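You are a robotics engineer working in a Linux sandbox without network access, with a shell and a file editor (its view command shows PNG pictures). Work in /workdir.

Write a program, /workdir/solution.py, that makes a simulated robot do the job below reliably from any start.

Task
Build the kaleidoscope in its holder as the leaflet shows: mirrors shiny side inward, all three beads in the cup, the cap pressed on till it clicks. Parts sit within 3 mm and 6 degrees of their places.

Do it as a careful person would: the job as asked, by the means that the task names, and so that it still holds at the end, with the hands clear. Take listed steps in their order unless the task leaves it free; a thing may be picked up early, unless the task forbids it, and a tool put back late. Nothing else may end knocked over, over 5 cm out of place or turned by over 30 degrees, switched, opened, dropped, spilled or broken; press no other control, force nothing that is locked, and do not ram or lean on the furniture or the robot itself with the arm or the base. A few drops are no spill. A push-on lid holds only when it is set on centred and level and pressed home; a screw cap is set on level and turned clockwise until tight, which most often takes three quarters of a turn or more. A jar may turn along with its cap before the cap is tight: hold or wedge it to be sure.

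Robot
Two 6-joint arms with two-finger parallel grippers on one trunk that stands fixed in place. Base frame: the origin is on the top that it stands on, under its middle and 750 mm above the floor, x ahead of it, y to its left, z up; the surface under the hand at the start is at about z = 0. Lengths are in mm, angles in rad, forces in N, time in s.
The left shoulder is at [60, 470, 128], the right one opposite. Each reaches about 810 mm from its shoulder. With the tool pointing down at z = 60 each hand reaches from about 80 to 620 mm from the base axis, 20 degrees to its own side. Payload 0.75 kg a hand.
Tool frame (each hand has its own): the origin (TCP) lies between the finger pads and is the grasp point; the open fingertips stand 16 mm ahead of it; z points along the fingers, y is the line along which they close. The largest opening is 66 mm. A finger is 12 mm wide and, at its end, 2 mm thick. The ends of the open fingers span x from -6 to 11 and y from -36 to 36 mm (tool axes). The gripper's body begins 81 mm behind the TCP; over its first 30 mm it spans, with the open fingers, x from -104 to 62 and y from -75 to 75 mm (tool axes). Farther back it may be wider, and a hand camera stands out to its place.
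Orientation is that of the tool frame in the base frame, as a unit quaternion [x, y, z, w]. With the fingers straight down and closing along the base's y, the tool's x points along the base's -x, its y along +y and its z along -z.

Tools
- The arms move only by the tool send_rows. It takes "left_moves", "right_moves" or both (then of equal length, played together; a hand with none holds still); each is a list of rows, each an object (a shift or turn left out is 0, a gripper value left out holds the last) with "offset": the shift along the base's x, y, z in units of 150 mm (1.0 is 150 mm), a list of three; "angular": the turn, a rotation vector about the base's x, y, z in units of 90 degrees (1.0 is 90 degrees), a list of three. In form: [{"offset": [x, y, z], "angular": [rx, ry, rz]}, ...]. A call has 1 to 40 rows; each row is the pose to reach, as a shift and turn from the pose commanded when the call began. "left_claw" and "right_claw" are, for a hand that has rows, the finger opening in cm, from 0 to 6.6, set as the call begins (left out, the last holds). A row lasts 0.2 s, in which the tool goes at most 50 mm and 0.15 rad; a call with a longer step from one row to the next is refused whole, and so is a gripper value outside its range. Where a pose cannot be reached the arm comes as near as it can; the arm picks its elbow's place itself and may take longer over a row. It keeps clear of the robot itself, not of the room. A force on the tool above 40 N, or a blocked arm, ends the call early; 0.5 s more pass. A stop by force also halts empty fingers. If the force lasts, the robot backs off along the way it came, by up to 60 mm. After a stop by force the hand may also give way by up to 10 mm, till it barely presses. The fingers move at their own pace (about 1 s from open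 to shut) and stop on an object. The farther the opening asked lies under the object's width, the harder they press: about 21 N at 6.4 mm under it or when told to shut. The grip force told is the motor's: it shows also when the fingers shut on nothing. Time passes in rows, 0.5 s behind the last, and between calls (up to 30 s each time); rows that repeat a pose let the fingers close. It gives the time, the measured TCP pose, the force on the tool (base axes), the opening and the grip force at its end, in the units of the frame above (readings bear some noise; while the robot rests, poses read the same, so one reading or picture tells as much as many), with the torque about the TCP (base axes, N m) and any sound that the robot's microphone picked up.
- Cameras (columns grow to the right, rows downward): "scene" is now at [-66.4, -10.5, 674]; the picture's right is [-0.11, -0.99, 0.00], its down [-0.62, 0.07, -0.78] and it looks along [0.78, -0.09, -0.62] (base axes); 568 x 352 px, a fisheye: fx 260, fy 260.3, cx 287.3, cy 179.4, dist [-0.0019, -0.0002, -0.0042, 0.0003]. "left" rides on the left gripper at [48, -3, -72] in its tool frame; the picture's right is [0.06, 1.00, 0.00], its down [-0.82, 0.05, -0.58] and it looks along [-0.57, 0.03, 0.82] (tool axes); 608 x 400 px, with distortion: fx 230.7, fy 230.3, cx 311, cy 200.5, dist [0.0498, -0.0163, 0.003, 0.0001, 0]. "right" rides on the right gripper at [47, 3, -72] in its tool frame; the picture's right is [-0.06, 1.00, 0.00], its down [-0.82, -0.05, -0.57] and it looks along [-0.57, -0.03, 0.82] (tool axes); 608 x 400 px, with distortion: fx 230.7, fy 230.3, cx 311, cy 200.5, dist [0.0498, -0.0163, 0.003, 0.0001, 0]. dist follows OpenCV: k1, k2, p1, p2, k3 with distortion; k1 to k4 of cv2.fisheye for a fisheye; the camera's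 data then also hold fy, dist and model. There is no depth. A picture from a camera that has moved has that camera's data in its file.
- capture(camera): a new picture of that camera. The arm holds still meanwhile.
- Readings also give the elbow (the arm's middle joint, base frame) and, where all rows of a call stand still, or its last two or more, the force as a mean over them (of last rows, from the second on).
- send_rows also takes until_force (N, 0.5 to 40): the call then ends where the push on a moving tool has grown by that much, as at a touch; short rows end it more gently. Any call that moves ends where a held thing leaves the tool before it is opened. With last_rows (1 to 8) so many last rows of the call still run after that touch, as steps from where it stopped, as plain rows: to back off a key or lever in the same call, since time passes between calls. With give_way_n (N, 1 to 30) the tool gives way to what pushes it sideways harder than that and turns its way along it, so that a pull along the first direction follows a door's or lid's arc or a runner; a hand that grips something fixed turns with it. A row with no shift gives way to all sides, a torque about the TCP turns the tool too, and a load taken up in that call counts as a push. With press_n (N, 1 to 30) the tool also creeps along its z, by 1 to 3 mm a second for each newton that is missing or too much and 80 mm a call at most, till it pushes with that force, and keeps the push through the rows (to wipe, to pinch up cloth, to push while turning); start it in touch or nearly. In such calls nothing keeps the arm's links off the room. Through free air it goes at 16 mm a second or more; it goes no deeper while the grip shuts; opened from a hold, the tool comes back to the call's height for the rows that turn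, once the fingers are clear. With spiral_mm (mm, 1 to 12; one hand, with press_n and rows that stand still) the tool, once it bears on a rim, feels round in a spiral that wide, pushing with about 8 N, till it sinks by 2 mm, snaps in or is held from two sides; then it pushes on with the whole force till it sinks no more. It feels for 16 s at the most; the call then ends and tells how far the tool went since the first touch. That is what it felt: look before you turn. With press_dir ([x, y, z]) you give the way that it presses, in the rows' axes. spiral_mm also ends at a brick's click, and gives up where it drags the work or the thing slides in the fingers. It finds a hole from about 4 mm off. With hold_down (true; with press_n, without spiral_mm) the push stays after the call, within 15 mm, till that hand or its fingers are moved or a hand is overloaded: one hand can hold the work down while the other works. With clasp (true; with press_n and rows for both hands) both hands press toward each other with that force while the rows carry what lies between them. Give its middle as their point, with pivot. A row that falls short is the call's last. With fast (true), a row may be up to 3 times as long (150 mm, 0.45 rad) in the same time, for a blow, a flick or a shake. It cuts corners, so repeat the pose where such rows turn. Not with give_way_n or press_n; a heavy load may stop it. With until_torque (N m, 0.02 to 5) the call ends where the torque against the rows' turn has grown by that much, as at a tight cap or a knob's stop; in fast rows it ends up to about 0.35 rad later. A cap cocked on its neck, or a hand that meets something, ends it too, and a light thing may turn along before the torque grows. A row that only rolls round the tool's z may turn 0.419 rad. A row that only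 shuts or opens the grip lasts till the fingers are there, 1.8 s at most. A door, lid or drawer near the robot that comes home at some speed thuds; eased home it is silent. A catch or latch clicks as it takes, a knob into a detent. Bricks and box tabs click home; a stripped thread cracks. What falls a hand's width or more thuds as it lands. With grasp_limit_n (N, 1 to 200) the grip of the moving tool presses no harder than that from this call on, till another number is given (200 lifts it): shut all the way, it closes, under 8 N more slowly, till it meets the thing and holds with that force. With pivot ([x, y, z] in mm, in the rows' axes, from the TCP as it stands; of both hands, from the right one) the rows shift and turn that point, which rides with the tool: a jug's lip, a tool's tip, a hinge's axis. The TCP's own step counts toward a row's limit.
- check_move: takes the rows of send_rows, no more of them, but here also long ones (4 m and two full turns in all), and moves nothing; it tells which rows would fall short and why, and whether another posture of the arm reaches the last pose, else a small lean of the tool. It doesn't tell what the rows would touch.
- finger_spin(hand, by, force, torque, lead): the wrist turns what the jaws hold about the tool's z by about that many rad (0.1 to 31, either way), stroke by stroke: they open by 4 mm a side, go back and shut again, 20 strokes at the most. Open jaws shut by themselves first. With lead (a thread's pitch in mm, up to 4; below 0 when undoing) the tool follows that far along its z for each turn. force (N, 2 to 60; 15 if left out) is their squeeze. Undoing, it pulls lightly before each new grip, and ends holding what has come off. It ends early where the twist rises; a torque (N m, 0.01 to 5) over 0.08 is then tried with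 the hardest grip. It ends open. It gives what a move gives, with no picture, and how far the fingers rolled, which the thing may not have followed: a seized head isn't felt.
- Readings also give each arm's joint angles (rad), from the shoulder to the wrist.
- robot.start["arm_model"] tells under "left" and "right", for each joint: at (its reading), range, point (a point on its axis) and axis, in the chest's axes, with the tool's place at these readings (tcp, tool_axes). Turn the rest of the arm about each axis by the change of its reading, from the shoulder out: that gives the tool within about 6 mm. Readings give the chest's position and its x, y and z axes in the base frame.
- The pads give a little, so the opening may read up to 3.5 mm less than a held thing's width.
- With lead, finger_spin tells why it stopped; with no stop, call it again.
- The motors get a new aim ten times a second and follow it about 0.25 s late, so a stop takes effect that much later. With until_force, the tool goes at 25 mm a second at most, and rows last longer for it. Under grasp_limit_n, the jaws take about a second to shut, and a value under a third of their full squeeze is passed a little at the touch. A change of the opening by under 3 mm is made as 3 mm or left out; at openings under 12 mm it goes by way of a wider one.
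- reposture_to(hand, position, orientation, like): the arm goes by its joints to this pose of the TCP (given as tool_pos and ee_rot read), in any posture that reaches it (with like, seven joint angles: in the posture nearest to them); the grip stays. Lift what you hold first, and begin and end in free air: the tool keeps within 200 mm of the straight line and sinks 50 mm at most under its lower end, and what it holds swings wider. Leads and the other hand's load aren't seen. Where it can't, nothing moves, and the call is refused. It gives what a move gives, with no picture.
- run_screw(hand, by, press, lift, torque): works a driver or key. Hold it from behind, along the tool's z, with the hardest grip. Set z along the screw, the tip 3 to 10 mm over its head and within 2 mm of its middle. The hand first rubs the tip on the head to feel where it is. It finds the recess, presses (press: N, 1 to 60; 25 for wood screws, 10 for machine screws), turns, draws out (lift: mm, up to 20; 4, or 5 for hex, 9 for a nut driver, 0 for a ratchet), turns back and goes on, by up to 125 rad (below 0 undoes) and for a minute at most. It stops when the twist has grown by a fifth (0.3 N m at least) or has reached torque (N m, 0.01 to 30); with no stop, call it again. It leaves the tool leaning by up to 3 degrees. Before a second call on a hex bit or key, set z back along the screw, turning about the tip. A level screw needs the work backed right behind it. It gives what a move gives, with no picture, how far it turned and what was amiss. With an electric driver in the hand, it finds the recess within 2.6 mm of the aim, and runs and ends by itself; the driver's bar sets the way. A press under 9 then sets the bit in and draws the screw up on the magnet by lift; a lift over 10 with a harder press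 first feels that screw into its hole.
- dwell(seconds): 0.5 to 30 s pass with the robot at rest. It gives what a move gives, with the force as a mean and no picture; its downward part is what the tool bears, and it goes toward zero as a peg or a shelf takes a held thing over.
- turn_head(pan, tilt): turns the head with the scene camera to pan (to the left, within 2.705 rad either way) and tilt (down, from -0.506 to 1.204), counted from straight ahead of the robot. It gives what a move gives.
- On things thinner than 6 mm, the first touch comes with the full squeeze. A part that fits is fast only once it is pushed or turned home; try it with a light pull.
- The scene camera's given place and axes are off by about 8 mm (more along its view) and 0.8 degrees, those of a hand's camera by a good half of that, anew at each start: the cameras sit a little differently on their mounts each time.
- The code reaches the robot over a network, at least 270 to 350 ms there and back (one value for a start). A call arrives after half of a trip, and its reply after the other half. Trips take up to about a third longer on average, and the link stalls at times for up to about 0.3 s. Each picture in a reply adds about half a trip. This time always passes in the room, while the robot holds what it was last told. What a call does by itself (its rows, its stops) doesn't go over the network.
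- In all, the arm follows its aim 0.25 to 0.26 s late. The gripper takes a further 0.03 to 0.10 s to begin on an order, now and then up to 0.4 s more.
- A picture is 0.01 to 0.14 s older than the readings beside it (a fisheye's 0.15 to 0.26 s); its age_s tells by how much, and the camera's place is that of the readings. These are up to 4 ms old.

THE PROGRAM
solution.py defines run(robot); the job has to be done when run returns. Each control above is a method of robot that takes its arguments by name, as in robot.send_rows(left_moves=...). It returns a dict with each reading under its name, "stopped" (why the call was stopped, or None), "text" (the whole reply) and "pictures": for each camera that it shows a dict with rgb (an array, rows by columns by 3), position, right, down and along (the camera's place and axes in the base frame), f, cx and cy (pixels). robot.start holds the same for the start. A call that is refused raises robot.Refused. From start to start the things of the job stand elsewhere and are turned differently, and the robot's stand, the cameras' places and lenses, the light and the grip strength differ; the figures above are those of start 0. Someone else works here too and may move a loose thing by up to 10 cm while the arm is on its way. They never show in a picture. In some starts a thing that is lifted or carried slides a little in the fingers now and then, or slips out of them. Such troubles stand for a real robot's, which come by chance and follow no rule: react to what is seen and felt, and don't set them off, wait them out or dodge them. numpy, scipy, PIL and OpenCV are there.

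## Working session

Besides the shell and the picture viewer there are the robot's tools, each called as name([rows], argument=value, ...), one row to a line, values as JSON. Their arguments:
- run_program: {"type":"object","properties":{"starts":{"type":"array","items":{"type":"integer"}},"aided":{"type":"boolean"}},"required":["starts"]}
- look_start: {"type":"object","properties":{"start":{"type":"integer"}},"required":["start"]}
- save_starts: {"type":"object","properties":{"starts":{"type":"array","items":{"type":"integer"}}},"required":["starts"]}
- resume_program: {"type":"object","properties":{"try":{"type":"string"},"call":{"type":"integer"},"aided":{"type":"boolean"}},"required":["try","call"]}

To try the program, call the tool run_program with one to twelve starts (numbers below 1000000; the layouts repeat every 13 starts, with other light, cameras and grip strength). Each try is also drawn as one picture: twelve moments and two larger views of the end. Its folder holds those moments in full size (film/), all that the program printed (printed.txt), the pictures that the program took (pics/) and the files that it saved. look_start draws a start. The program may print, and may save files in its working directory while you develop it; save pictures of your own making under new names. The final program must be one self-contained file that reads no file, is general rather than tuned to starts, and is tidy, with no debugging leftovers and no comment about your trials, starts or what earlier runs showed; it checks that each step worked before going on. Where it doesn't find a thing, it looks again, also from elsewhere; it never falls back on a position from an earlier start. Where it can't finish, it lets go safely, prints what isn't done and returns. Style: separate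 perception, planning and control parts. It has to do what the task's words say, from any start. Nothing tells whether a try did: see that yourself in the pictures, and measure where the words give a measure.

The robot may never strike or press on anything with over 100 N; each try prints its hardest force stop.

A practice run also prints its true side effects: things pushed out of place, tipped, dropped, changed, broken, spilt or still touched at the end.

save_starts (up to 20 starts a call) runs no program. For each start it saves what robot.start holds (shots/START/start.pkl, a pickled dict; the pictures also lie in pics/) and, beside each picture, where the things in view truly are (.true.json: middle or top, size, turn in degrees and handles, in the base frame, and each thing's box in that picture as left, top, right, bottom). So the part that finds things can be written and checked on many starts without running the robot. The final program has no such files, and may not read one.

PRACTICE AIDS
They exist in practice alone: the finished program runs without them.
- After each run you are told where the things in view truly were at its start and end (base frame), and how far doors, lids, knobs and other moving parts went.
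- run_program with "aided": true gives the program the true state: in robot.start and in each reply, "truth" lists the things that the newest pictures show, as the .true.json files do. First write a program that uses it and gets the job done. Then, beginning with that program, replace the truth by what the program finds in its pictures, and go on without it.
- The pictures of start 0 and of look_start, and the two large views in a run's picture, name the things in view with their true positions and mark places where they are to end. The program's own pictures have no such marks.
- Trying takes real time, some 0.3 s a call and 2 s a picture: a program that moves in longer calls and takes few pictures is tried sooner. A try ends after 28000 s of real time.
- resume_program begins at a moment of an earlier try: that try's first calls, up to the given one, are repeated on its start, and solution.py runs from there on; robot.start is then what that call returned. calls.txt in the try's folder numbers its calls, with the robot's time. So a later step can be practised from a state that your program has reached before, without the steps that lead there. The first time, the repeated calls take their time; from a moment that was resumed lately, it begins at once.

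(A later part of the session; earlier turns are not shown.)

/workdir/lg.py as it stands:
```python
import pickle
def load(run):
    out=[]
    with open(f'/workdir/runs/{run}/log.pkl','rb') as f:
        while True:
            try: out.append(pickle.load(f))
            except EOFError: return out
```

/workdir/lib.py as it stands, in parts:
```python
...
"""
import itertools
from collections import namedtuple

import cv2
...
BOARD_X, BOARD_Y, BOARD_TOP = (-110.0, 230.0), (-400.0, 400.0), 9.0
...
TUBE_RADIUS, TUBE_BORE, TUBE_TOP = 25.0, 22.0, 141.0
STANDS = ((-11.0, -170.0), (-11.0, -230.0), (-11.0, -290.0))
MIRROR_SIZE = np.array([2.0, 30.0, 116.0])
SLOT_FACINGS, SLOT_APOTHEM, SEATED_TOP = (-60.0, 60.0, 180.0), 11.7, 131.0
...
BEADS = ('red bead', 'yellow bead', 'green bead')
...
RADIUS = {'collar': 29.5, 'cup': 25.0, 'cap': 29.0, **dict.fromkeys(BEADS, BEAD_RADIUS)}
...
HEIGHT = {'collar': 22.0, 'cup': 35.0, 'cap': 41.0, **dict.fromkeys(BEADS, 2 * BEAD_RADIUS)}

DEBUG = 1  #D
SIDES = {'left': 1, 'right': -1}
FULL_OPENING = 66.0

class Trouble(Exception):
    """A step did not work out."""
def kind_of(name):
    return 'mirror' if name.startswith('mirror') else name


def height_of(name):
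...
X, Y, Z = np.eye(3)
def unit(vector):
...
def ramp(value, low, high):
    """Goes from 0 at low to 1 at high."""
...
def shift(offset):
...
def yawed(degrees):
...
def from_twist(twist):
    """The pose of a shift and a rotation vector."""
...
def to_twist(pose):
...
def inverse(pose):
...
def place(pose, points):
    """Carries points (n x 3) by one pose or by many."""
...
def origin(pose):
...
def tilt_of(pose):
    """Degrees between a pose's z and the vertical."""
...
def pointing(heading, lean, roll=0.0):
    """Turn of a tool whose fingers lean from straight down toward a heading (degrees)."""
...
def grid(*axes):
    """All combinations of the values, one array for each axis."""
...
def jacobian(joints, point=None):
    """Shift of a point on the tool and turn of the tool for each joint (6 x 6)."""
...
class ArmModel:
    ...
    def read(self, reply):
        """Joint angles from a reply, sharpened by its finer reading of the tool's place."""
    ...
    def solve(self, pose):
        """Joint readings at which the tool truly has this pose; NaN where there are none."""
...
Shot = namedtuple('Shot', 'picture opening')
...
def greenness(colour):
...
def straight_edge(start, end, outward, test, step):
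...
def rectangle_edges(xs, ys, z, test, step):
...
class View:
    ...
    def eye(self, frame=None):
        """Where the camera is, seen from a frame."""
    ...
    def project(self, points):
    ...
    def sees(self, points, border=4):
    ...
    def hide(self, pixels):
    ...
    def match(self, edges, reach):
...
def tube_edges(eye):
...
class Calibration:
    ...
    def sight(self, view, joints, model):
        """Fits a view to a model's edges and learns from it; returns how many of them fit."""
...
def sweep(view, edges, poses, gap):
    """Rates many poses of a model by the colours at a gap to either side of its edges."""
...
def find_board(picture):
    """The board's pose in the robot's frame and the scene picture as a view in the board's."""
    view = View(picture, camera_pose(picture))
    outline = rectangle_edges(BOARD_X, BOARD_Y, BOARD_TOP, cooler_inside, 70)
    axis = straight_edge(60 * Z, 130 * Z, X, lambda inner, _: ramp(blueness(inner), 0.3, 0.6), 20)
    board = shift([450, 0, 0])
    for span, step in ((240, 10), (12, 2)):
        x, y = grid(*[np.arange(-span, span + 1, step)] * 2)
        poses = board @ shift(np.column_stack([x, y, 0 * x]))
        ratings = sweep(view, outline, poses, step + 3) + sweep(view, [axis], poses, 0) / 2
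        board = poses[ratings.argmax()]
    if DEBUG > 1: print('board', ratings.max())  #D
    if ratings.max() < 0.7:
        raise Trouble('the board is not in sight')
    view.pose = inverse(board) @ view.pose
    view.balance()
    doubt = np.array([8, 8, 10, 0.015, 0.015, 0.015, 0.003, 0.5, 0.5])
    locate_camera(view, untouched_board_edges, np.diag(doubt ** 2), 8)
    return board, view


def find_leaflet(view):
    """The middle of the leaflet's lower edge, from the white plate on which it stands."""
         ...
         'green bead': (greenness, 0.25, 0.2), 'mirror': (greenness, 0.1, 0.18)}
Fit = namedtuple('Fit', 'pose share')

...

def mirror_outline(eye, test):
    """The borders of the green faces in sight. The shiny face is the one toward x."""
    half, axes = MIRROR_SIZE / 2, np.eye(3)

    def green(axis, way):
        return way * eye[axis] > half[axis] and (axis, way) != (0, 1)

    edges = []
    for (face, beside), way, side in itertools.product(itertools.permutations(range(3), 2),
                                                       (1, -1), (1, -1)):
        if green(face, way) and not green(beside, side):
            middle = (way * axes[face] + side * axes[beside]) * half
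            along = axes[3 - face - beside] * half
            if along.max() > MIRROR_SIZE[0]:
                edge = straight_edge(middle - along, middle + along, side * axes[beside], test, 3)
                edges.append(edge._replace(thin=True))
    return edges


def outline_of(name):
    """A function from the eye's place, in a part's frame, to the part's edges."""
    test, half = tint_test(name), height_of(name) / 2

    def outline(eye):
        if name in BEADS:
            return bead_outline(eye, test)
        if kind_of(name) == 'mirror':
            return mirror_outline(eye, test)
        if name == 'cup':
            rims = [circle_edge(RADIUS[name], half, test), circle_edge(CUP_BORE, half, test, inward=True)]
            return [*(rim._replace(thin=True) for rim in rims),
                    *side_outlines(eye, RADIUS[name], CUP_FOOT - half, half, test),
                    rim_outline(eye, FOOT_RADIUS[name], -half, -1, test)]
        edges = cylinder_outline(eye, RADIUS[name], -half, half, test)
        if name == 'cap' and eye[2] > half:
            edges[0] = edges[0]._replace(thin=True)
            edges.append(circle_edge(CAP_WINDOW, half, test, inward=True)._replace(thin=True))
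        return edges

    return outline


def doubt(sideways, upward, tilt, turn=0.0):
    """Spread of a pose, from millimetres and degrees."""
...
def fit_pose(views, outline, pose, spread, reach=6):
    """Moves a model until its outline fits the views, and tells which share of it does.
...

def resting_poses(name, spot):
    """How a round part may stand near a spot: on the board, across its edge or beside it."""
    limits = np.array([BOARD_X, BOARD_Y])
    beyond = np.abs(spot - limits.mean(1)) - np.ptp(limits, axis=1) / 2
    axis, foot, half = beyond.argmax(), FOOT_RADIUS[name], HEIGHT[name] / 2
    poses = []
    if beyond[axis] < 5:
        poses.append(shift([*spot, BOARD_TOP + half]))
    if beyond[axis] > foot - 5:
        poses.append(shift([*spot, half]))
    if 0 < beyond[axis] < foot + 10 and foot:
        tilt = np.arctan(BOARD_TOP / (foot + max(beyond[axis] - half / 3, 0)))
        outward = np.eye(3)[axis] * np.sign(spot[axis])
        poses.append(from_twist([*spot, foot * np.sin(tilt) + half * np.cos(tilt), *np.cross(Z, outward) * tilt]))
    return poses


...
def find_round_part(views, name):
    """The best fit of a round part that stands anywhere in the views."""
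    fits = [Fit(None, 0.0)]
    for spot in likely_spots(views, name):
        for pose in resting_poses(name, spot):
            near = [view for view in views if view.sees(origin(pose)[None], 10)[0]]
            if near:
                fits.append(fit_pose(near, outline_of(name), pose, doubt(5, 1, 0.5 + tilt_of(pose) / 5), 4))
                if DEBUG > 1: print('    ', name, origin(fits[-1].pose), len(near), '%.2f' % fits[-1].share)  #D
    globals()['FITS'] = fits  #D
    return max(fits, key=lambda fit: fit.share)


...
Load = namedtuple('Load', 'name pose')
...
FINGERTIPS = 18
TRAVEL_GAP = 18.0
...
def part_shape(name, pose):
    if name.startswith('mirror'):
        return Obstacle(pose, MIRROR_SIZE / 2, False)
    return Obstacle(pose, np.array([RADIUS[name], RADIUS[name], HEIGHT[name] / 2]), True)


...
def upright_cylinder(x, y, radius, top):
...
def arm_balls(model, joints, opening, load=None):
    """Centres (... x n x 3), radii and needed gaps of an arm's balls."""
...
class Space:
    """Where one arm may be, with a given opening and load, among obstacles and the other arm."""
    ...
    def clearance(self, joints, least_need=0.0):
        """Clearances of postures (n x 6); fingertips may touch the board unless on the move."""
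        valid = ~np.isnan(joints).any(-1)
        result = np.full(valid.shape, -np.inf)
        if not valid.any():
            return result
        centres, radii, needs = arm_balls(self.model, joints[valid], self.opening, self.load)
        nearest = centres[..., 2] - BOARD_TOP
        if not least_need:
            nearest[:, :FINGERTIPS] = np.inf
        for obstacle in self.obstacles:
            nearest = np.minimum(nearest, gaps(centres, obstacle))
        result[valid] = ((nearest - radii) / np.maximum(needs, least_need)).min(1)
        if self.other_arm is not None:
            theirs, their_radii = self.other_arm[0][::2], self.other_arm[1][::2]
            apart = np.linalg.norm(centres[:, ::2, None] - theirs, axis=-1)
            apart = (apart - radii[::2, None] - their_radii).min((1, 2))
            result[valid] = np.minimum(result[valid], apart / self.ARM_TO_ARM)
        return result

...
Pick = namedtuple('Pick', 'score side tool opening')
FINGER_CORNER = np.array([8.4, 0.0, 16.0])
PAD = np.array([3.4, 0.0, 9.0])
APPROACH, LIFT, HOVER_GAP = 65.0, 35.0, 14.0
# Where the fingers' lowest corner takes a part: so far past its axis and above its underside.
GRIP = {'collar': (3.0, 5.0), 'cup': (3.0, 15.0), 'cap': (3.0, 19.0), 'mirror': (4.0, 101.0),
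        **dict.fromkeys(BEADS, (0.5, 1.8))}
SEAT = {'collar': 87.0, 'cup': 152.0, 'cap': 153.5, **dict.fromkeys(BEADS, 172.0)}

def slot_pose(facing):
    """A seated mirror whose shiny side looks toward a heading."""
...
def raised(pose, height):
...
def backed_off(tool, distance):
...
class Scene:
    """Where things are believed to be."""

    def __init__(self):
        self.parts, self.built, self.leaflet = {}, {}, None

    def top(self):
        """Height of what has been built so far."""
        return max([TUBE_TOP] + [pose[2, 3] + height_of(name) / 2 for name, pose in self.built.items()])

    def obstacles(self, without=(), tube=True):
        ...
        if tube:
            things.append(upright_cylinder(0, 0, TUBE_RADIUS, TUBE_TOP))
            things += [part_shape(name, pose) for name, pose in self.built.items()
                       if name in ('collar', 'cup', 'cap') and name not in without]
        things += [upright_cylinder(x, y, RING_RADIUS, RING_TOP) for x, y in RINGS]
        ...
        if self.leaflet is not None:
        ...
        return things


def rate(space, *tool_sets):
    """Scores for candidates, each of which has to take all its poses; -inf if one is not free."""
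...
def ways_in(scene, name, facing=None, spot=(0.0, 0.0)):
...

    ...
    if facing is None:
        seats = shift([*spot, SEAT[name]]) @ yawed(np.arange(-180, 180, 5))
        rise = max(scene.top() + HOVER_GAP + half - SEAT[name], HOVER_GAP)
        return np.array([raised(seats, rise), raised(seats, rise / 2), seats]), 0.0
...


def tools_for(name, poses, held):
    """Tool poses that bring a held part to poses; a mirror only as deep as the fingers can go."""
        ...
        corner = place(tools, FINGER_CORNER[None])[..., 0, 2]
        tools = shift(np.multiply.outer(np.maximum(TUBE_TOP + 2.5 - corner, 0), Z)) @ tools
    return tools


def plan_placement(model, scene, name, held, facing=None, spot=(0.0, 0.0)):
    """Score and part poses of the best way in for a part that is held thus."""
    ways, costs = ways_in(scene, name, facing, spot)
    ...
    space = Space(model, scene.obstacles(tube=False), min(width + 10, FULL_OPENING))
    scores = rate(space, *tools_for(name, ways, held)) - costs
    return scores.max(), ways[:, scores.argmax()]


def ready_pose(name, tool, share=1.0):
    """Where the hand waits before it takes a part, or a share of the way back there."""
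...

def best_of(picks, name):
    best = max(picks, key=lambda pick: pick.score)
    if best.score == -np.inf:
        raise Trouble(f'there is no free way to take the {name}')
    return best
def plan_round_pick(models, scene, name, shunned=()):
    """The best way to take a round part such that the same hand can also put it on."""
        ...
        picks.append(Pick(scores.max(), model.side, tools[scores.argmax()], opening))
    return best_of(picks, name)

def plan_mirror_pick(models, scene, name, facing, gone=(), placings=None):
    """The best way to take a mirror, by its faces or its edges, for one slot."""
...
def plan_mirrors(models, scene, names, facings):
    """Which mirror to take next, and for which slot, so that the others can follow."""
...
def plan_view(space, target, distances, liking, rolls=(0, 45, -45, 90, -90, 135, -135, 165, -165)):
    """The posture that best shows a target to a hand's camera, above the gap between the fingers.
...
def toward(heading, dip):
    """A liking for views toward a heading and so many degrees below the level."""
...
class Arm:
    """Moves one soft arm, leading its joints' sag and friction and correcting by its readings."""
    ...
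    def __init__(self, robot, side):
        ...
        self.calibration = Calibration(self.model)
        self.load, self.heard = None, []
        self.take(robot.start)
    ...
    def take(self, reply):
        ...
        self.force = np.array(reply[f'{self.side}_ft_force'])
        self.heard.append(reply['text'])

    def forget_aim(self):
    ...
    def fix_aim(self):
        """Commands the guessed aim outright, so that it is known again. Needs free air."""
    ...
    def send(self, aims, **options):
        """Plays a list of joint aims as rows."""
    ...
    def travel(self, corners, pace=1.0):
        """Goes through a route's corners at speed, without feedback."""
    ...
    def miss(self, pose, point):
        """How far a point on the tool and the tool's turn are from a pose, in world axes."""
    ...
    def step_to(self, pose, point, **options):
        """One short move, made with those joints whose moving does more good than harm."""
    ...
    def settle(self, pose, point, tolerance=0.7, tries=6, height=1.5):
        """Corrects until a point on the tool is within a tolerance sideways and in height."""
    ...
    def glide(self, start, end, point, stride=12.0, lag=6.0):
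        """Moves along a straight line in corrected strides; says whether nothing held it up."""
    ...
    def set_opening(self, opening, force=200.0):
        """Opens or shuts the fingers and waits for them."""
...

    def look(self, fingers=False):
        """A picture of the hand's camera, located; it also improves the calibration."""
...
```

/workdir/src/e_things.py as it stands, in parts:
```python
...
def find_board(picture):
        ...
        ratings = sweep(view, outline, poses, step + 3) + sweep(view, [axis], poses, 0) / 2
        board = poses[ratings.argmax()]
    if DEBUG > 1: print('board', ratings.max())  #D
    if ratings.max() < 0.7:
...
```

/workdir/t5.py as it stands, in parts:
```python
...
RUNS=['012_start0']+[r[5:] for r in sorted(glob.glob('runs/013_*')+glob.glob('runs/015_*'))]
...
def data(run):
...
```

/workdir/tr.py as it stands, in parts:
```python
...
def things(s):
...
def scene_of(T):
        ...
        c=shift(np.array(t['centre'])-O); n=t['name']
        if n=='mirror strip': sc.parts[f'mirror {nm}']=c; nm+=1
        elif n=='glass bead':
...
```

```bash
cd /workdir; python3 - <<'E'
s=open('src/e_things.py').read()
# board: coarse turn too
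old=s[s.index("    for span, step in ((240, 10), (12, 2)):"):s.index("        ratings = sweep(view, outline, poses, step + 3) + sweep")]
s=s.replace(old,'''    for span, step, yaws in ((240, 10, range(-12, 13, 4)), (12, 2, (-4, 0, 4))):
        x, y, yaw = grid(*[np.arange(-span, span + 1, step)] * 2, yaws)
        poses = board @ shift(np.column_stack([x, y, 0 * x])) @ yawed(yaw)
''')
old=s[s.index("def mirror_outline(eye, test):"):s.index("def outline_of(name):")]
s=s.replace(old,'''def any_contrast(inner, outer):
    return ramp(np.abs(inner - outer).max(-1), 0.08, 0.25) * 0.6


def mirror_outline(eye, test):
    """The borders of the faces in sight. The one toward x is shiny, the others are green."""
    half, axes = MIRROR_SIZE / 2, np.eye(3)

    def shows(axis, way):
        return way * eye[axis] > half[axis]

    edges = []
    for (face, beside), way, side in itertools.product(itertools.permutations(range(3), 2),
                                                       (1, -1), (1, -1)):
        middle = (way * axes[face] + side * axes[beside]) * half
        along = axes[3 - face - beside] * half
        if not shows(face, way) or along[0]:
            continue
        edge = straight_edge(middle - along, middle + along, side * axes[beside], test, 3)
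        if (face, way) == (0, 1):
            if not shows(beside, side) or unit(eye)[0] > 0.85:
                edges.append(edge._replace(test=any_contrast))
        elif not shows(beside, side) or (beside, side) == (0, 1):
            if unit(eye)[0] <= 0.85:
                edges.append(edge._replace(thin=True))
    return edges


def green_in_the_dark(inner, outer):
    return ramp(inner[..., 1] - outer[..., 1], 0.1, 0.4) * ramp(greenness(inner), 0.03, 0.15)


def seated_mirror_outline(eye):
    """All that shows of a mirror inside the tube: its top."""
    half = MIRROR_SIZE / 2
    sides = rectangle_edges(half[0] * np.array([-1, 1]), (2 - half[1], half[1] - 2), half[2],
                            green_in_the_dark, 2)
    return [edge._replace(thin=True) for edge in sides[:2]]


''')
old=s[s.index("def resting_poses(name, spot):"):s.index("def resting_poses(name, spot):")+1]
s=s.replace('''def resting_poses(name, spot):''','''def track(views, outline, pose, spread, enough=0.65):
    """Fits a model from its believed pose and, if that will not do, from poses around it."""
    best = fit_pose(views, outline, pose, spread, 8)
    for offset in np.random.default_rng(0).normal(0, 2.5 * spread, (12, 6)):
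        if best.share >= enough:
            break
        fit = fit_pose(views, outline, pose @ from_twist(offset), 2 * spread, 12)
        if fit.share > best.share + 0.12:
            best = fit_pose(views, outline, fit.pose, spread, 3)
    return best


def hide_part(view, name, pose):
    """Marks what a part covers, so that it is not taken for what lies behind it."""
    points = np.vstack([edge.points + 2 * edge.outward for edge in outline_of(name)(view.eye(pose))])
    view.hide(cv2.convexHull(view.project(place(pose, points)).astype(np.float32))[:, 0])


def resting_poses(name, spot):''')
s=s.replace("\n    globals()['FITS'] = fits  #D","")
s+='''

def find_standing_mirror(views, stand):
    """The best fit of a mirror in a stand, whichever way it faces."""
    upright = shift([*stand, BOARD_TOP + MIRROR_SIZE[2] / 2])
    near = [view for view in views if view.sees(origin(upright)[None])[0]] or views
    return max((fit_pose(near, outline_of('mirror'), upright @ yawed(yaw), doubt(1, 0.3, 0.7, 1), 4)
                for yaw in (0, 180)), key=lambda fit: fit.share)


def find_bead_in_cup(view, name, cup):
    x, y = grid(*[np.arange(-16, 17, 2.0)] * 2)
    poses = cup @ shift(np.column_stack([x, y, 0 * x]))
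    ratings = sweep(view, outline_of(name)(view.eye(cup)), poses, 2.5)
    return fit_pose([view], outline_of(name), poses[ratings.argmax()], doubt(2, 2, 0), 4)
'''
open('src/e_things.py','w').write(s)

s=open('src/f_space.py').read()
s=s.replace('''        """Clearances of postures (n x 6); fingertips may touch the board unless on the move."""''','''        """Clearances of postures (n x 6).

        With a least need the arm is on the move: it keeps above any loose part, wherever that
        may have been put. Otherwise its fingertips may touch the board.
        """''')
s=s.replace('''        nearest = centres[..., 2] - BOARD_TOP
        if not least_need:
            nearest[:, :FINGERTIPS] = np.inf
''','''        nearest = centres[..., 2] - BOARD_TOP
        if least_need:
            nearest -= max(HEIGHT.values()) - 8
        else:
            nearest[:, :FINGERTIPS] = np.inf
''')
open('src/f_space.py','w').write(s)

s=open('src/g_plans.py').read()
s=s.replace("APPROACH, LIFT, HOVER_GAP = 65.0, 35.0, 14.0","APPROACH, LIFT, HOVER_GAP = 75.0, 40.0, 14.0")
s=s.replace("SEAT = {'collar': 87.0, 'cup': 152.0, 'cap': 153.5, **dict.fromkeys(BEADS, 172.0)}",
"# Heights of a part's middle: where the hand lets it go, and where it belongs.\nRELEASE = {'collar': 87.0, 'cup': 152.0, 'cap': 153.5, **dict.fromkeys(BEADS, 172.0)}\nSEAT = {'collar': 85.5, 'cup': 152.0, 'cap': 152.5}")
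s=s.replace("SEAT[name]]) @ yawed(np.arange(-180, 180, 5))","RELEASE[name]]) @ yawed(np.arange(-180, 180, 5))").replace("half - SEAT[name], HOVER_GAP)","half - RELEASE[name], HOVER_GAP)")
s=s.replace("'cap': (3.0, 19.0)","'cap': (4.5, 19.0)")
s=s.replace('''        self.parts, self.built, self.leaflet = {}, {}, None
''','''        self.parts, self.built, self.leaflet, self.tube = {}, {}, None, np.eye(4)
''')
s=s.replace('''    """Where things are believed to be."""''','''    """Where things are believed to be: loose parts on the board, built ones on the tube."""''')
s=s.replace("            things.append(upright_cylinder(0, 0, TUBE_RADIUS, TUBE_TOP))\n            things += [part_shape(name, pose) for name, pose in self.built.items()\n                       if name in ('collar', 'cup', 'cap') and name not in without]",
"            things.append(upright_cylinder(0, 0, TUBE_RADIUS, TUBE_TOP)._replace(\n                pose=self.tube @ shift(TUBE_TOP / 2 * Z)))\n            things += [part_shape(name, self.tube @ pose) for name, pose in self.built.items()\n                       if name in SEAT and name not in without]")
s=s.replace("TUBE_TOP + 2.5 - corner","TUBE_TOP + 4.5 - corner")
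s=s.replace("scores = rate(space, *tools_for(name, ways, held)) - costs","scores = rate(space, *tools_for(name, scene.tube @ ways, held)) - costs")
s=s.replace('''    """Score and part poses of the best way in for a part that is held thus."""''','''    """Score and poses, in the tube's frame, of the best way in for a part that is held thus."""''')
s+='''

def onto_face(facing):
    """A liking for views square onto a mirror, better from its green side than from its shiny one."""
    normal = yawed(facing)[:3, 0]
    return lambda ways: (1.5 * np.minimum(np.abs(ways @ normal), 0.8) + 0.4 * (ways @ normal > 0.35)
                         - 2 * np.abs(ways[:, 2] + 0.45))


def at_dip(dip):
    """A liking for views from any side, so many degrees below the level."""
    return lambda ways: -3 * np.abs(np.arcsin(ways[:, 2]) + np.radians(dip))


def plan_press(models, scene, top):
    """Side and pose for shut fingers whose corner rests on a point over the tube."""
    headings, leans = grid(np.arange(-120, 121, 4), np.arange(0, 50, 2))
    tools = shift(top) @ pointing(headings, leans) @ shift(-FINGER_CORNER)
    picks = []
    for model in models:
        space = Space(model, scene.obstacles(tube=False), 0.0)
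        scores = rate(space, raised(tools, 25), tools, raised(tools, -10)) - leans / 40
        picks.append(Pick(scores.max(), model.side, tools[scores.argmax()], 0.0))
    return best_of(picks, 'press on the tube')
'''
s=s.replace("def best_of(picks, name):","def best_of(picks, deed):").replace("raise Trouble(f'there is no free way to take the {name}')","raise Trouble(f'there is no free way to {deed}')").replace("return best_of(picks, name)","return best_of(picks, f'take the {name}')")
open('src/g_plans.py','w').write(s)

s=open('src/h_control.py').read()
a=s.index("    def look(self, fingers=False):")
s=s[:a]+'''    def bear_down(self, point, most):
        """Pushes down with a point on the tool, harder and harder; says whether there was a click."""
        rest, height = self.aim, place(self.tool, point[None])[0, 2]
        per_newton = -jacobian(self.joints, point)[2] / 1000 / self.STIFFNESS
        self.sounds.clear()
        for force in np.arange(4, most + 1, 3):
            self.send(rest + np.outer([force - 1.5, force, force], per_newton))
            sunk = height - place(self.tool, point[None])[0, 2]
            if DEBUG: print('    press', force, round(sunk, 1), self.force, self.sounds)  #D
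            if self.sounds & {'snap', 'click'} or sunk > 12:
                break
        self.send(np.linspace(self.aim, rest, 4))
        return bool(self.sounds & {'snap', 'click'})

    def shoot(self):
        return Shot(self.robot.capture(camera=self.side)['pictures'][self.side], self.opening)

    def look(self):
        """A picture of the hand's camera as a view; it also improves the calibration."""
        return self.calibration.look(self.shoot())


class Arms:
    """Moves both arms along free routes."""

    PARKED = np.array([0.25, -0.15, -0.05, 0.0, 1.6, 0.0])

    def __init__(self, robot, scene):
        self.scene = scene
        self.by_side = {side: Arm(robot, side) for side in SIDES}
        self.models = [arm.model for arm in self]

    def __iter__(self):
        return iter(self.by_side.values())

    def other(self, arm):
        return next(other for other in self if other is not arm)

    def holder(self, name):
        return next((arm for arm in self if arm.load and arm.load.name == name), None)

    def parked(self, arm):
        return self.PARKED * [-SIDES[arm.side], 1, 1, 1, 1, 1]

    def space(self, arm):
        other = self.other(arm)
        return Space(arm.model, self.scene.obstacles(), arm.opening, arm.load,
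                     arm_balls(other.model, other.joints, other.opening, other.load))

    def go(self, arm, joints):
        route = None if np.isnan(joints).any() else self.space(arm).route(arm.joints, joints)
        if route is None:
            raise Trouble(f'the {arm.side} arm has no free route')
        arm.travel(route)

    def park(self, arm):
        if np.abs(arm.joints - self.parked(arm)).max() > 0.1:
            self.go(arm, self.parked(arm))

    def go_alone(self, arm, pose):
        """Takes a tool to a pose, with the other arm out of the way."""
        self.park(self.other(arm))
        self.go(arm, arm.model.solve(pose))

    def go_to_see(self, arm, target, distances, liking, **options):
        self.go(arm, plan_view(self.space(arm), target, distances, liking, **options))

    def withdraw(self, arm):
        """Draws a hand straight back or up until it is in free air."""
        for _ in range(5):
            space = self.space(arm)
            if space.clearance(arm.joints[None], TRAVEL_GAP)[0] > 0.4:
                break
            tool = arm.tool
            poses = np.array([raised(tool, 30), backed_off(raised(tool, 15), 20), backed_off(tool, 30)])
            scores = space.clearance(arm.model.solve(poses), TRAVEL_GAP) + [bool(arm.load), 0, 0]
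            arm.glide(tool, poses[scores.argmax()], PAD, lag=30)
        if not arm.aim_known:
            arm.fix_aim()
'''
s=s.replace("self.load, self.heard = None, []","self.load, self.sounds = None, set()")
s=s.replace("        self.heard.append(reply['text'])\n","        self.sounds.update(re.findall('snap|click|thud', ' '.join(re.findall('heard:.*', reply['text']))))\n")
open('src/h_control.py','w').write(s)
s=open('src/a_head.py').read()
s=s.replace("import itertools\n","import itertools\nimport re\n")
s=s.replace("DEBUG = 1  #D\n","DEBUG = 1  #D\nclass HOOK: note = staticmethod(lambda *a: None); check = staticmethod(lambda *a: None); nudge = staticmethod(lambda name, way: way)  #D\n")
open('src/a_head.py','w').write(s)
E
cat > src/i_lookout.py <<'E'
# ======================================================================================
# Looking around
# ======================================================================================


class Lookout:
    """Takes the cameras to where they are needed and keeps the scene up to date."""

    # For the left arm: a place on the board, distance, heading, dip and rolls of the hand.
    HIGH_VIEWS = (((60, 260), 330, -20, 70, (0,)), ((60, 110), 330, -50, 60, (0,)),
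                  ((70, 90), 330, -40, 88, (160, -160)))
    LOW_VIEWS = (((-50, 170), 280, 180, 80, (160, -160)), ((-90, 300), 270, 0, 88, (0, 90, -90)),
                 ((60, 230), 240, -30, 45, (0,)))
    SEARCH_SPOTS = tuple(itertools.product((-90, 40, 170), (-340, -200, -70, 70, 200, 340)))
    HEAD_POSES = ((0.0, 0.9), (0.0, 0.7), (0.3, 0.9), (-0.3, 0.9))

    def __init__(self, robot, arms):
        self.robot, self.arms, self.scene = robot, arms, arms.scene

    def survey(self):
        """Finds the board, calibrates both arms against it and finds all parts."""
        for arm in self.arms:
            arm.travel(np.array([arm.joints, self.arms.parked(arm)]))
            arm.fix_aim()
        views = [self.look_at_table()]
        for i, stand in enumerate(STANDS):
            self.scene.parts[MIRRORS[i]] = shift([*stand, BOARD_TOP + MIRROR_SIZE[2] / 2])
        for arm in self.arms:
            views += self.calibrate(arm)
        for name, stand in zip(MIRRORS, STANDS):
            self.note(name, find_standing_mirror(views[1:], stand), 0.35)
        for name in RADIUS:
            self.note(name, find_round_part(views, name), SURE[name] - 0.1)
        self.follow_tube(views[1:])

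    def look_at_table(self):
        for pan, tilt in self.HEAD_POSES:
            self.robot.turn_head(pan=pan, tilt=tilt)
            try:
                board, view = find_board(self.robot.capture(camera='scene')['pictures']['scene'])
                self.scene.leaflet = find_leaflet(view)
            except Trouble as trouble:
                print(f'Looking again: {trouble}.')
                continue
            for model in self.arms.models:
                model.base = inverse(board) @ model.shoulder
            return view
        raise Trouble('the board with its leaflet was not found')

    def calibrate(self, arm):
        way, shots = SIDES[arm.side], [arm.shoot()]
        for places in (self.HIGH_VIEWS, self.LOW_VIEWS):
            for (x, y), distance, heading, dip, rolls in places:
                self.arms.go_to_see(arm, np.array([x, way * y, BOARD_TOP]), [distance],
                                    toward(way * heading, dip), rolls=rolls)
                shots.append(arm.shoot())
            views = arm.calibration.survey(shots)
        self.arms.park(arm)
        return views

    def note(self, name, fit, enough):
        """Enters a loose part where it fits well enough, or else strikes it off."""
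        HOOK.check('note', name, fit)  #D
        if fit.share >= enough:
            self.scene.parts[name] = fit.pose
        else:
            self.scene.parts.pop(name, None)
        return name in self.scene.parts

    def search(self, name, last_seen):
        """Looks for a part from above, starting where it was last seen."""
        HOOK.note('search ' + name)  #D
        spots = sorted(self.SEARCH_SPOTS, key=lambda spot: np.hypot(*(spot - last_seen[:2])))
        views = []
        for spot in [last_seen[:2], *spots]:
            arm = self.arms.by_side['left' if spot[1] > 0 else 'right']
            self.arms.park(self.arms.other(arm))
            arm.set_opening(FULL_OPENING)
            self.arms.go_to_see(arm, np.append(spot, BOARD_TOP), [230, 280, 330], at_dip(85))
            views.append(arm.look())
            if self.note(name, find_round_part(views, name), SURE[name]):
                return
        raise Trouble(f'the {name} is nowhere to be seen')

    def confirm(self, view, name):
        """Makes sure from close by that a part is still there, and sharpens its pose."""
        pose = self.scene.parts[name]
        if name in MIRRORS:
            spread = doubt(1.0, 0.5, 0.5, 0.5)
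        else:
            spread = doubt(3.0, 0.4 if name in BEADS else 1.0, 0.3 + tilt_of(pose) / 8)
        fit = fit_pose([view], outline_of(name), pose, spread, 12)
        if fit.share < 0.45 and name not in MIRRORS:
            self.note(name, find_round_part([view], name), SURE[name])
            raise Trouble(f'the {name} is no longer where it was')
        HOOK.check('confirm', name, fit)  #D
        if fit.share >= 0.45:
            self.scene.parts[name] = fit.pose

    def watch_neighbours(self, view, name):
        """Makes sure that no other part has been put down close to one that is to be taken."""
        for other, pose in list(self.scene.parts.items()):
            apart = np.linalg.norm(origin(pose) - origin(self.scene.parts[name]))
            if other == name or other in MIRRORS or apart > 260:
                continue
            if fit_pose([view], outline_of(other), pose, doubt(2, 1, 1), 4).share > 0.3:
                continue
            fit = find_round_part([view], other)
            if fit.share > SURE[other] + 0.1 and 8 < np.linalg.norm(origin(fit.pose - pose)) < 130:
                self.note(other, fit, 0)
                raise Trouble(f'the {other} has been moved')

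    def follow_load(self, arm, view, spread):
        """Measures how a held part sits in the fingers; says whether it was seen."""
        name, held = arm.load
        fit = track([view], outline_of(name), arm.tool @ held, spread, 0.5 if name == 'cup' else 0.6)
        HOOK.check('held', name, fit, arm.tool @ held)  #D
        if fit.share > 0.35:
            arm.load = Load(name, inverse(arm.tool) @ fit.pose)
        return fit.share > 0.35

    def follow_tube(self, views, load=None):
        """Measures how the tube stands in its holder."""
        parts = [(name, self.scene.tube @ pose) for name, pose in self.scene.built.items() if name in SEAT]
        for view, (name, pose) in itertools.product(views, parts + ([load] if load else [])):
            hide_part(view, name, pose)
        views = [view for view in views
                 if view.match(tube_edges(view.eye()), 1).expected > 15]
        if views:
            fit = track(views, tube_edges, self.scene.tube, doubt(0.7, 0.3, 0.8), 0.55)
            HOOK.check('tube', 'tube', fit, self.scene.tube)  #D
            if fit.share > 0.45:
                self.scene.tube = fit.pose

    def look_at_top(self, arm, dip):
        HOOK.note('inspect')  #D
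        self.arms.park(self.arms.other(arm))
        self.arms.go_to_see(arm, self.scene.top() * Z, [125, 150, 180], at_dip(dip))
        return arm.look()
E
cat > src/j_build.py <<'E'
# ======================================================================================
# The job
# ======================================================================================


class Builder:
    """Puts the parts on in the leaflet's order and checks each one."""

    ATTEMPTS = 7

    def __init__(self, robot):
        self.scene = Scene()
        self.arms = Arms(robot, self.scene)
        self.lookout = Lookout(robot, self.arms)
        self.slots, self.last_seen, self.failed_picks = {}, {}, []
        self.clicked = False

    def build(self):
        self.lookout.survey()
        while len(self.slots) < len(MIRRORS):
            name, facing = plan_mirrors(
                self.arms.models, self.scene, [name for name in MIRRORS if name not in self.slots],
                [facing for facing in SLOT_FACINGS if facing not in self.slots.values()])
            self.slots[name] = facing
            self.insist(self.mount, name)
        for name in ('collar', 'cup', *BEADS, 'cap'):
            self.insist(self.mount, name)
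        self.insist(self.press_cap)

    def insist(self, step, *arguments):
        """Carries out a step; after trouble it frees the hands and begins the step anew."""
        for attempt in range(self.ATTEMPTS):
            try:
                if attempt:
                    self.recover()
                return step(*arguments)
            except Trouble as trouble:
                print(f'Trying again: {trouble}.')
        raise Trouble('a step failed again and again')

    def recover(self):
        for arm in self.arms:
            if arm.load:
                arm.set_opening(0)
                if not self.grips(arm, arm.load.name):
                    self.last_seen[arm.load.name] = origin(arm.tool)
                    arm.load = None
            self.arms.withdraw(arm)

    def mount(self, name):
        HOOK.note('mount ' + name)  #D
        arm = self.arms.holder(name)
        if arm is None and name not in self.scene.built:
            arm = self.take(name)
        if arm is not None:
            self.put(arm)
        self.check(name, arm or self.arms.by_side['right'])

    @staticmethod
    def grips(arm, name):
        """Whether the shut fingers are as far apart as this part would hold them."""
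        widths = MIRROR_SIZE[:2] if name in MIRRORS else [2 * RADIUS[name]]
        return any(max(width - 5, 0.5) < arm.opening < width + 1.5 for width in widths)

    def take(self, name):
        scene = self.scene
        if name not in scene.parts:
            self.lookout.search(name, self.last_seen.get(name, 0 * X))
        self.last_seen[name] = origin(scene.parts[name])
        if name in MIRRORS:
            pick = best_of([plan_mirror_pick(self.arms.models, scene, name, self.slots[name])], f'take the {name}')
        else:
            pick = plan_round_pick(self.arms.models, scene, name, self.failed_picks)
        arm, grip = self.arms.by_side[pick.side], inverse(scene.parts[name]) @ pick.tool
        HOOK.note('take %s %s score %.1f az %.0f lean %.0f' % (name, pick.side, pick.score, np.degrees(np.arctan2(pick.tool[1, 2], pick.tool[0, 2])), 180 - tilt_of(pick.tool)))  #D
        arm.set_opening(pick.opening)
        self.arms.go_alone(arm, ready_pose(name, pick.tool))
        view = arm.look()
        self.lookout.confirm(view, name)
        self.lookout.watch_neighbours(view, name)
        halfway = ready_pose(name, scene.parts[name] @ grip, 0.45)
        arm.glide(arm.tool, halfway, PAD)
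        arm.settle(halfway, PAD, 1.0, 3)
        self.lookout.confirm(arm.look(), name)
        tool = scene.parts[name] @ grip
        arrived = arm.glide(arm.tool, tool, PAD, 8)
        arm.settle(tool, PAD, 1.0, 3, 1.0)
        arm.set_opening(0 if arrived else pick.opening)
        if DEBUG: print('    width', arm.opening)  #D
        if not self.grips(arm, name):
            self.failed_picks.append(pick)
            arm.set_opening(pick.opening)
            arm.glide(arm.tool, ready_pose(name, tool), PAD, lag=30)
            raise Trouble(f'the fingers missed the {name}')
        held = inverse(arm.tool) @ scene.parts.pop(name)
        held[1, 3] = 0.0
        arm.load = Load(name, held)
        arm.glide(arm.tool, raised(arm.tool, LIFT), PAD, lag=30)
        self.check_load(arm)
        return arm

    def check_load(self, arm):
        """Makes sure that a part is still in the fingers and measures how it sits there."""
        name, view = arm.load.name, arm.look()
        seen = self.lookout.follow_load(arm, view, doubt(1.5, 1.5, 0.7 if name in MIRRORS else 2.0))
        if not self.grips(arm, name) or not seen and arm.opening < 5:
            self.last_seen[name], arm.load = origin(arm.tool), None
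            raise Trouble(f'the {name} has slipped out of the fingers')
        return view

    def put(self, arm):
        name, scene = arm.load.name, self.scene
        spot = 8 * yawed(120 * BEADS.index(name))[:2, 0] if name in BEADS else (0.0, 0.0)
        score, way = plan_placement(arm.model, scene, name, arm.load.pose, self.slots.get(name), spot)
        if score == -np.inf:
            raise Trouble(f'the {name} cannot be put on as it is held')
        way = HOOK.nudge(name, way)  #D

        def tools():
            return tools_for(name, scene.tube @ way, arm.load.pose)

        def foot():
            return place(arm.load.pose, -height_of(name) / 2 * Z[None])[0]

        HOOK.note('hover %s score %.1f' % (name, score))  #D
        self.arms.go_alone(arm, tools()[0])
        arm.settle(tools()[0], foot(), 2.0, 2, 3.0)
        self.measure_over_tube(arm)
        above, halfway, seated = tools()
        arm.settle(above, foot(), 2.0 if name in BEADS else 0.7, 5, 3.0)
        HOOK.note('down ' + name)  #D
        went = arm.glide(above, halfway, foot(), 6) and arm.glide(halfway, seated, foot(), 10)
        if DEBUG: print('    down', went, np.round(arm.miss(seated, foot()) * [1, 1, 1, 57, 57, 57], 1), arm.force)  #D
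        if not went or arm.miss(seated, foot())[2] < -4:
            arm.glide(arm.tool, above, foot(), lag=30)
            raise Trouble(f'the {name} did not go on freely')
        arm.set_opening(arm.opening + (6 if name in BEADS else 10))
        arm.load, scene.built[name] = None, way[2]
        arm.glide(arm.tool, backed_off(arm.tool, 70 if name == 'collar' else 50), PAD, 20, lag=30)

    def measure_over_tube(self, arm):
        """Measures a held part and the tube below it, with the other hand's camera where needed."""
        name = arm.load.name
        view = self.check_load(arm)
        self.lookout.follow_tube([view], Load(name, arm.tool @ arm.load.pose))
        if name in MIRRORS or name == 'cap':
            HOOK.note('watch ' + name)  #D
            watcher = self.arms.other(arm)
            watcher.set_opening(FULL_OPENING)
            liking = onto_face(self.slots[name]) if name in MIRRORS else at_dip(27)
            self.arms.go_to_see(watcher, 172 * Z, [160, 200], liking)
            view = watcher.look()
            self.lookout.follow_load(arm, view, doubt(1.0, 1.5, 0.7))
            self.lookout.follow_tube([view], Load(name, arm.tool @ arm.load.pose))

    def check(self, name, arm):
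        """Makes sure that a part sits where it belongs."""
        scene = self.scene
        view = self.lookout.look_at_top(arm, 82 if name in BEADS else 68 if name in MIRRORS else 40)
        if name in BEADS:
            fit = find_bead_in_cup(view, name, scene.tube @ scene.built['cup'])
            HOOK.check('seat', name, fit)  #D
            if fit.share < 0.4:
                del scene.built[name]
                raise Trouble(f'the {name} is not in the cup')
            scene.built[name] = inverse(scene.tube) @ fit.pose
            return
        if name in MIRRORS:
            self.lookout.follow_tube([view])
            seat = slot_pose(self.slots[name])
            fit = track([view], seated_mirror_outline, scene.tube @ seat, np.array([0.5, 0.3, 1.5, 0.001, 0.001, 0.04]))
        else:
            seat = shift(SEAT[name] * Z)
            fit = track([view], outline_of(name), scene.tube @ seat, doubt(1.5, 1.5, 2), 0.55)
            scene.built[name] = inverse(scene.tube) @ fit.pose
            self.lookout.follow_tube([view])
        HOOK.check('seat', name, fit, scene.tube @ seat)  #D
        scene.built[name] = inverse(scene.tube) @ fit.pose
        off = to_twist(inverse(seat) @ scene.built[name])
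        if fit.share < 0.4 or np.linalg.norm(off[:3]) > 3 or np.linalg.norm(off[3:]) > np.radians(6):
            print('NOT SEATED', name, fit.share, off)

    def press_cap(self):
        HOOK.note('press')  #D
        scene = self.scene
        top = place(scene.tube @ scene.built['cap'], HEIGHT['cap'] / 2 * Z[None])[0]
        pick = plan_press(self.arms.models, scene, top)
        arm = self.arms.by_side[pick.side]
        self.arms.withdraw(arm)
        arm.set_opening(0)
        self.arms.go_alone(arm, raised(pick.tool, 25))
        for height in (15, 4):
            arm.glide(arm.tool, raised(pick.tool, height), FINGER_CORNER)
            arm.settle(raised(pick.tool, height), FINGER_CORNER, 1.0, 2)
        arm.step_to(raised(pick.tool, -1), FINGER_CORNER)
        self.clicked = arm.bear_down(FINGER_CORNER, 28)
        arm.glide(arm.tool, raised(pick.tool, 25), FINGER_CORNER, lag=30)
        self.check('cap', arm)
        if not self.clicked:
            raise Trouble('the cap has not clicked')

    def finish(self):
        for arm in self.arms:
            self.arms.withdraw(arm)
            self.arms.park(arm)


def run(robot):
    builder = Builder(robot)
    try:
        builder.build()
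        print('The kaleidoscope is built.')
    except Trouble as trouble:
        print(f'Giving up: {trouble}.')
    builder.finish()
E
python3 - <<'E'
s=open('/workdir/src/a_head.py').read()
s=s.replace("MIRROR_SIZE = np.array","MIRRORS = ('first mirror', 'second mirror', 'third mirror')\nMIRROR_SIZE = np.array")
s=s.replace("return 'mirror' if name.startswith('mirror') else name","return 'mirror' if name in MIRRORS else name")
open('/workdir/src/a_head.py','w').write(s)
s=open('/workdir/src/f_space.py').read()
s=s.replace("if name.startswith('mirror'):","if name in MIRRORS:")
open('/workdir/src/f_space.py','w').write(s)
s=open('/workdir/src/e_things.py').read()
s=s.replace("Fit = namedtuple('Fit', 'pose share')","# The share of a part's outline that must fit for it to count as found.\nSURE = {'collar': 0.5, 'cap': 0.5, 'cup': 0.62, **dict.fromkeys(BEADS, 0.75)}\nFit = namedtuple('Fit', 'pose share')")
open('/workdir/src/e_things.py','w').write(s)
s=open('/workdir/tr.py').read()
s=s.replace("sc.parts[f'mirror {nm}']=c; nm+=1","sc.parts[MIRRORS[int(round((-c[1,3]-170)/60))]]=c")
open('/workdir/tr.py','w').write(s)
E
cat > devtail.py <<'E'
import pickle, time, sys, numpy as np
sys.path.insert(0,'/workdir')
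import lib
np.set_printoptions(precision=1,suppress=True,linewidth=190)
class Tap:
    def __init__(s,robot):
        s._r=robot; s.start=robot.start; s.Refused=robot.Refused; s.n=0; s.truth=robot.start.get('truth'); s.f=open('log.pkl','wb'); s.tag=None; s.extra=lambda:None; s.clock=0; s.O=None
        pickle.dump(('start',0,{},robot.start,None,None),s.f)
    def __getattr__(s,name):
        if name.startswith('_'): raise AttributeError(name)
        f=getattr(s._r,name)
        def call(**kw):
            s.n+=1
            r=f(**kw)
            s.clock=r.get('clock',s.clock)
            if r.get('truth') and name=='capture':
                s.truth=r['truth']
                if s.O is None:
                    b=[t for t in s.truth if 'board' in t['name']]
                    if b: s.O=np.array(b[0]['centre'])*[1,1,0]-[60,0,0]
            pickle.dump((name,s.n,kw,r,s.tag,s.extra() if name=='capture' else None),s.f); s.f.flush()
            return r
        return call
    def __getstate__(s): return {'n':s.n}
    def __setstate__(s,d): s.__dict__.update(d)
def hook(tap,b):
    """notes, checks against the truth (never fed back), state dumps"""
    def note(t):
        tap.tag=t; print('[%d %.0fs] %s'%(tap.n,tap.clock,t))
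    def check(what,name,fit,before=None):
        txt='   %s %s #%d share %.2f'%(what,name,tap.n,fit.share)
        if fit.pose is not None:
            p=lib.origin(fit.pose)+(fit.pose[:3,2]*75 if name=='tube' else 0); txt+=' at %s tilt %.1f'%(p,lib.tilt_of(fit.pose))
            if before is not None: txt+=' moved %s'%(lib.to_twist(lib.inverse(before)@fit.pose)*[1,1,1,57,57,57])
            w=name.split()[-1]; T=[t for t in (tap.truth or []) if w in t['name'].split()]
            if T and tap.O is not None:
                t=min(T,key=lambda t:np.linalg.norm(np.array(t['centre'])-tap.O-p)); txt+=' ERR %s t%d'%(p-(np.array(t['centre'])-tap.O),t['tilt'])
        print(txt)
    lib.HOOK.note=note; lib.HOOK.check=check
    tap.extra=lambda:dict(models=pickle.dumps(b.arms.models),load={a.side:a.load and tuple(a.load) for a in b.arms},O=tap.O,opening={a.side:a.opening for a in b.arms},joints={a.side:a.joints for a in b.arms},scene=pickle.dumps(b.scene))
def start(robot):
    tap=Tap(robot); b=lib.Builder(tap); hook(tap,b); return tap,b
E
cat > dev4.py <<'E'
def run(robot):
    tap,b=start(robot)
    try:
        b.build(); print('BUILT',tap.clock)
    except Trouble as t: print('GIVING UP',t)
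    b.finish()
E
cat > build.py <<'E'
"""python3 build.py [final | devfile]  -> lib.py (dev lines kept) and solution.py"""
import glob,sys,re
def source(dev):
    out=[]
    for f in sorted(glob.glob('/workdir/src/?_*.py')):
        L=open(f).read().rstrip('\n').split('\n')
        if not dev: L=[l for l in L if not l.rstrip().endswith('#D')]
        out.append('\n'.join(L))
    return '\n\n\n'.join(out)+'\n'
open('/workdir/lib.py','w').write(source(True))
if len(sys.argv)>1:
    if sys.argv[1]=='final': open('/workdir/solution.py','w').write(source(False))
    else: open('/workdir/solution.py','w').write("import sys; sys.path.insert(0,'/workdir')\nimport lib\nfrom lib import *\nfrom devtail import *\n"+open(sys.argv[1]).read())
E
python3 build.py dev4.py; python3 t5.py 2>&1 | grep -v survey | grep start | cut -c1-40 | tr '\n' ' '; python3 t10.py 012_start0 mirror ready,watch 2>&1 | tail -3
```

```text
012_start0 [ 4. 15.  0.] 0.3s 013_start14 [12.  7.  0.] 0.3s 013_start16 [18.  1.  0.] 0.3s 013_start17 [12. 17.  0.] 0.3s 013_start19 [12.  3.  0.] 0.4s 013_start20 [-6. 27.  0.] 0.4s 013_start21 [16.  5.  0.] 0.3s 013_start23 [ 0. 25.  0.] 0.3s 013_start24 [-4.  9.  0.] 0.3s 015_start15 [-8.  3.  0.] 0.3s 015_start18 [ 8. 13.  0.] 0.3s 015_start22 [-6.  3.  0.] 0.3s 015_start25 [-10.  17.   0.] 0.3s 015_start26 [0. 5. 0.] 0.3s 015_start27 [ 12. -17.   0.] 0.3s 015_start28 [ 0. 17.  0.] 0.3s 015_start29 [12. -1.  0.] 0.3s 015_start30 [ 4. 11.  0.] 0.3s 015_start31 [-4. -5.  0.] 0.3s 015_start32 [-14.  -3.   0.] 0.3s 015_start33 [2. 5. 0.] 0.3s     feature, least, step = TINTS[kind_of(name)]
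                           ~~~~~^^^^^^^^^^^^^^^
KeyError: 'mirror 0'
```

```bash
cd /workdir; cat > t6.py <<'E'
from t5 import *
for run in RUNS:
    start,caps=data(run); b,v=find_board(caps[0][3]['pictures']['scene']); print(run,to_twist(b)[5]*57.3,end='; ')
E
python3 t6.py
```

```text
012_start0 0.0; 013_start14 -4.000294645571003; 013_start16 0.0; 013_start17 0.0; 013_start19 0.0; 013_start20 0.0; 013_start21 0.0; 013_start23 0.0; 013_start24 0.0; 015_start15 0.0; 015_start18 0.0; 015_start22 0.0; 015_start25 0.0; 015_start26 0.0; 015_start27 0.0; 015_start28 0.0; 015_start29 0.0; 015_start30 0.0; 015_start31 0.0; 015_start32 0.0; 015_start33 0.0; 
```

```bash
cd /workdir; python3 - <<'E'
s=open('src/e_things.py').read()
s=s.replace("        board = poses[ratings.argmax()]\n    if DEBUG > 1: print('board'","        board = poses[(ratings - 1.5 * np.abs(poses[:, 0, 1])).argmax()]\n    if DEBUG > 1: print('board'")
open('src/e_things.py','w').write(s)
E
python3 build.py dev4.py; python3 t6.py
```

```text
012_start0 0.0; 013_start14 0.0; 013_start16 0.0; 013_start17 0.0; 013_start19 0.0; 013_start20 0.0; 013_start21 0.0; 013_start23 0.0; 013_start24 0.0; 015_start15 0.0; 015_start18 0.0; 015_start22 0.0; 015_start25 0.0; 015_start26 0.0; 015_start27 0.0; 015_start28 0.0; 015_start29 0.0; 015_start30 0.0; 015_start31 0.0; 015_start32 0.0; 015_start33 0.0; 
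```

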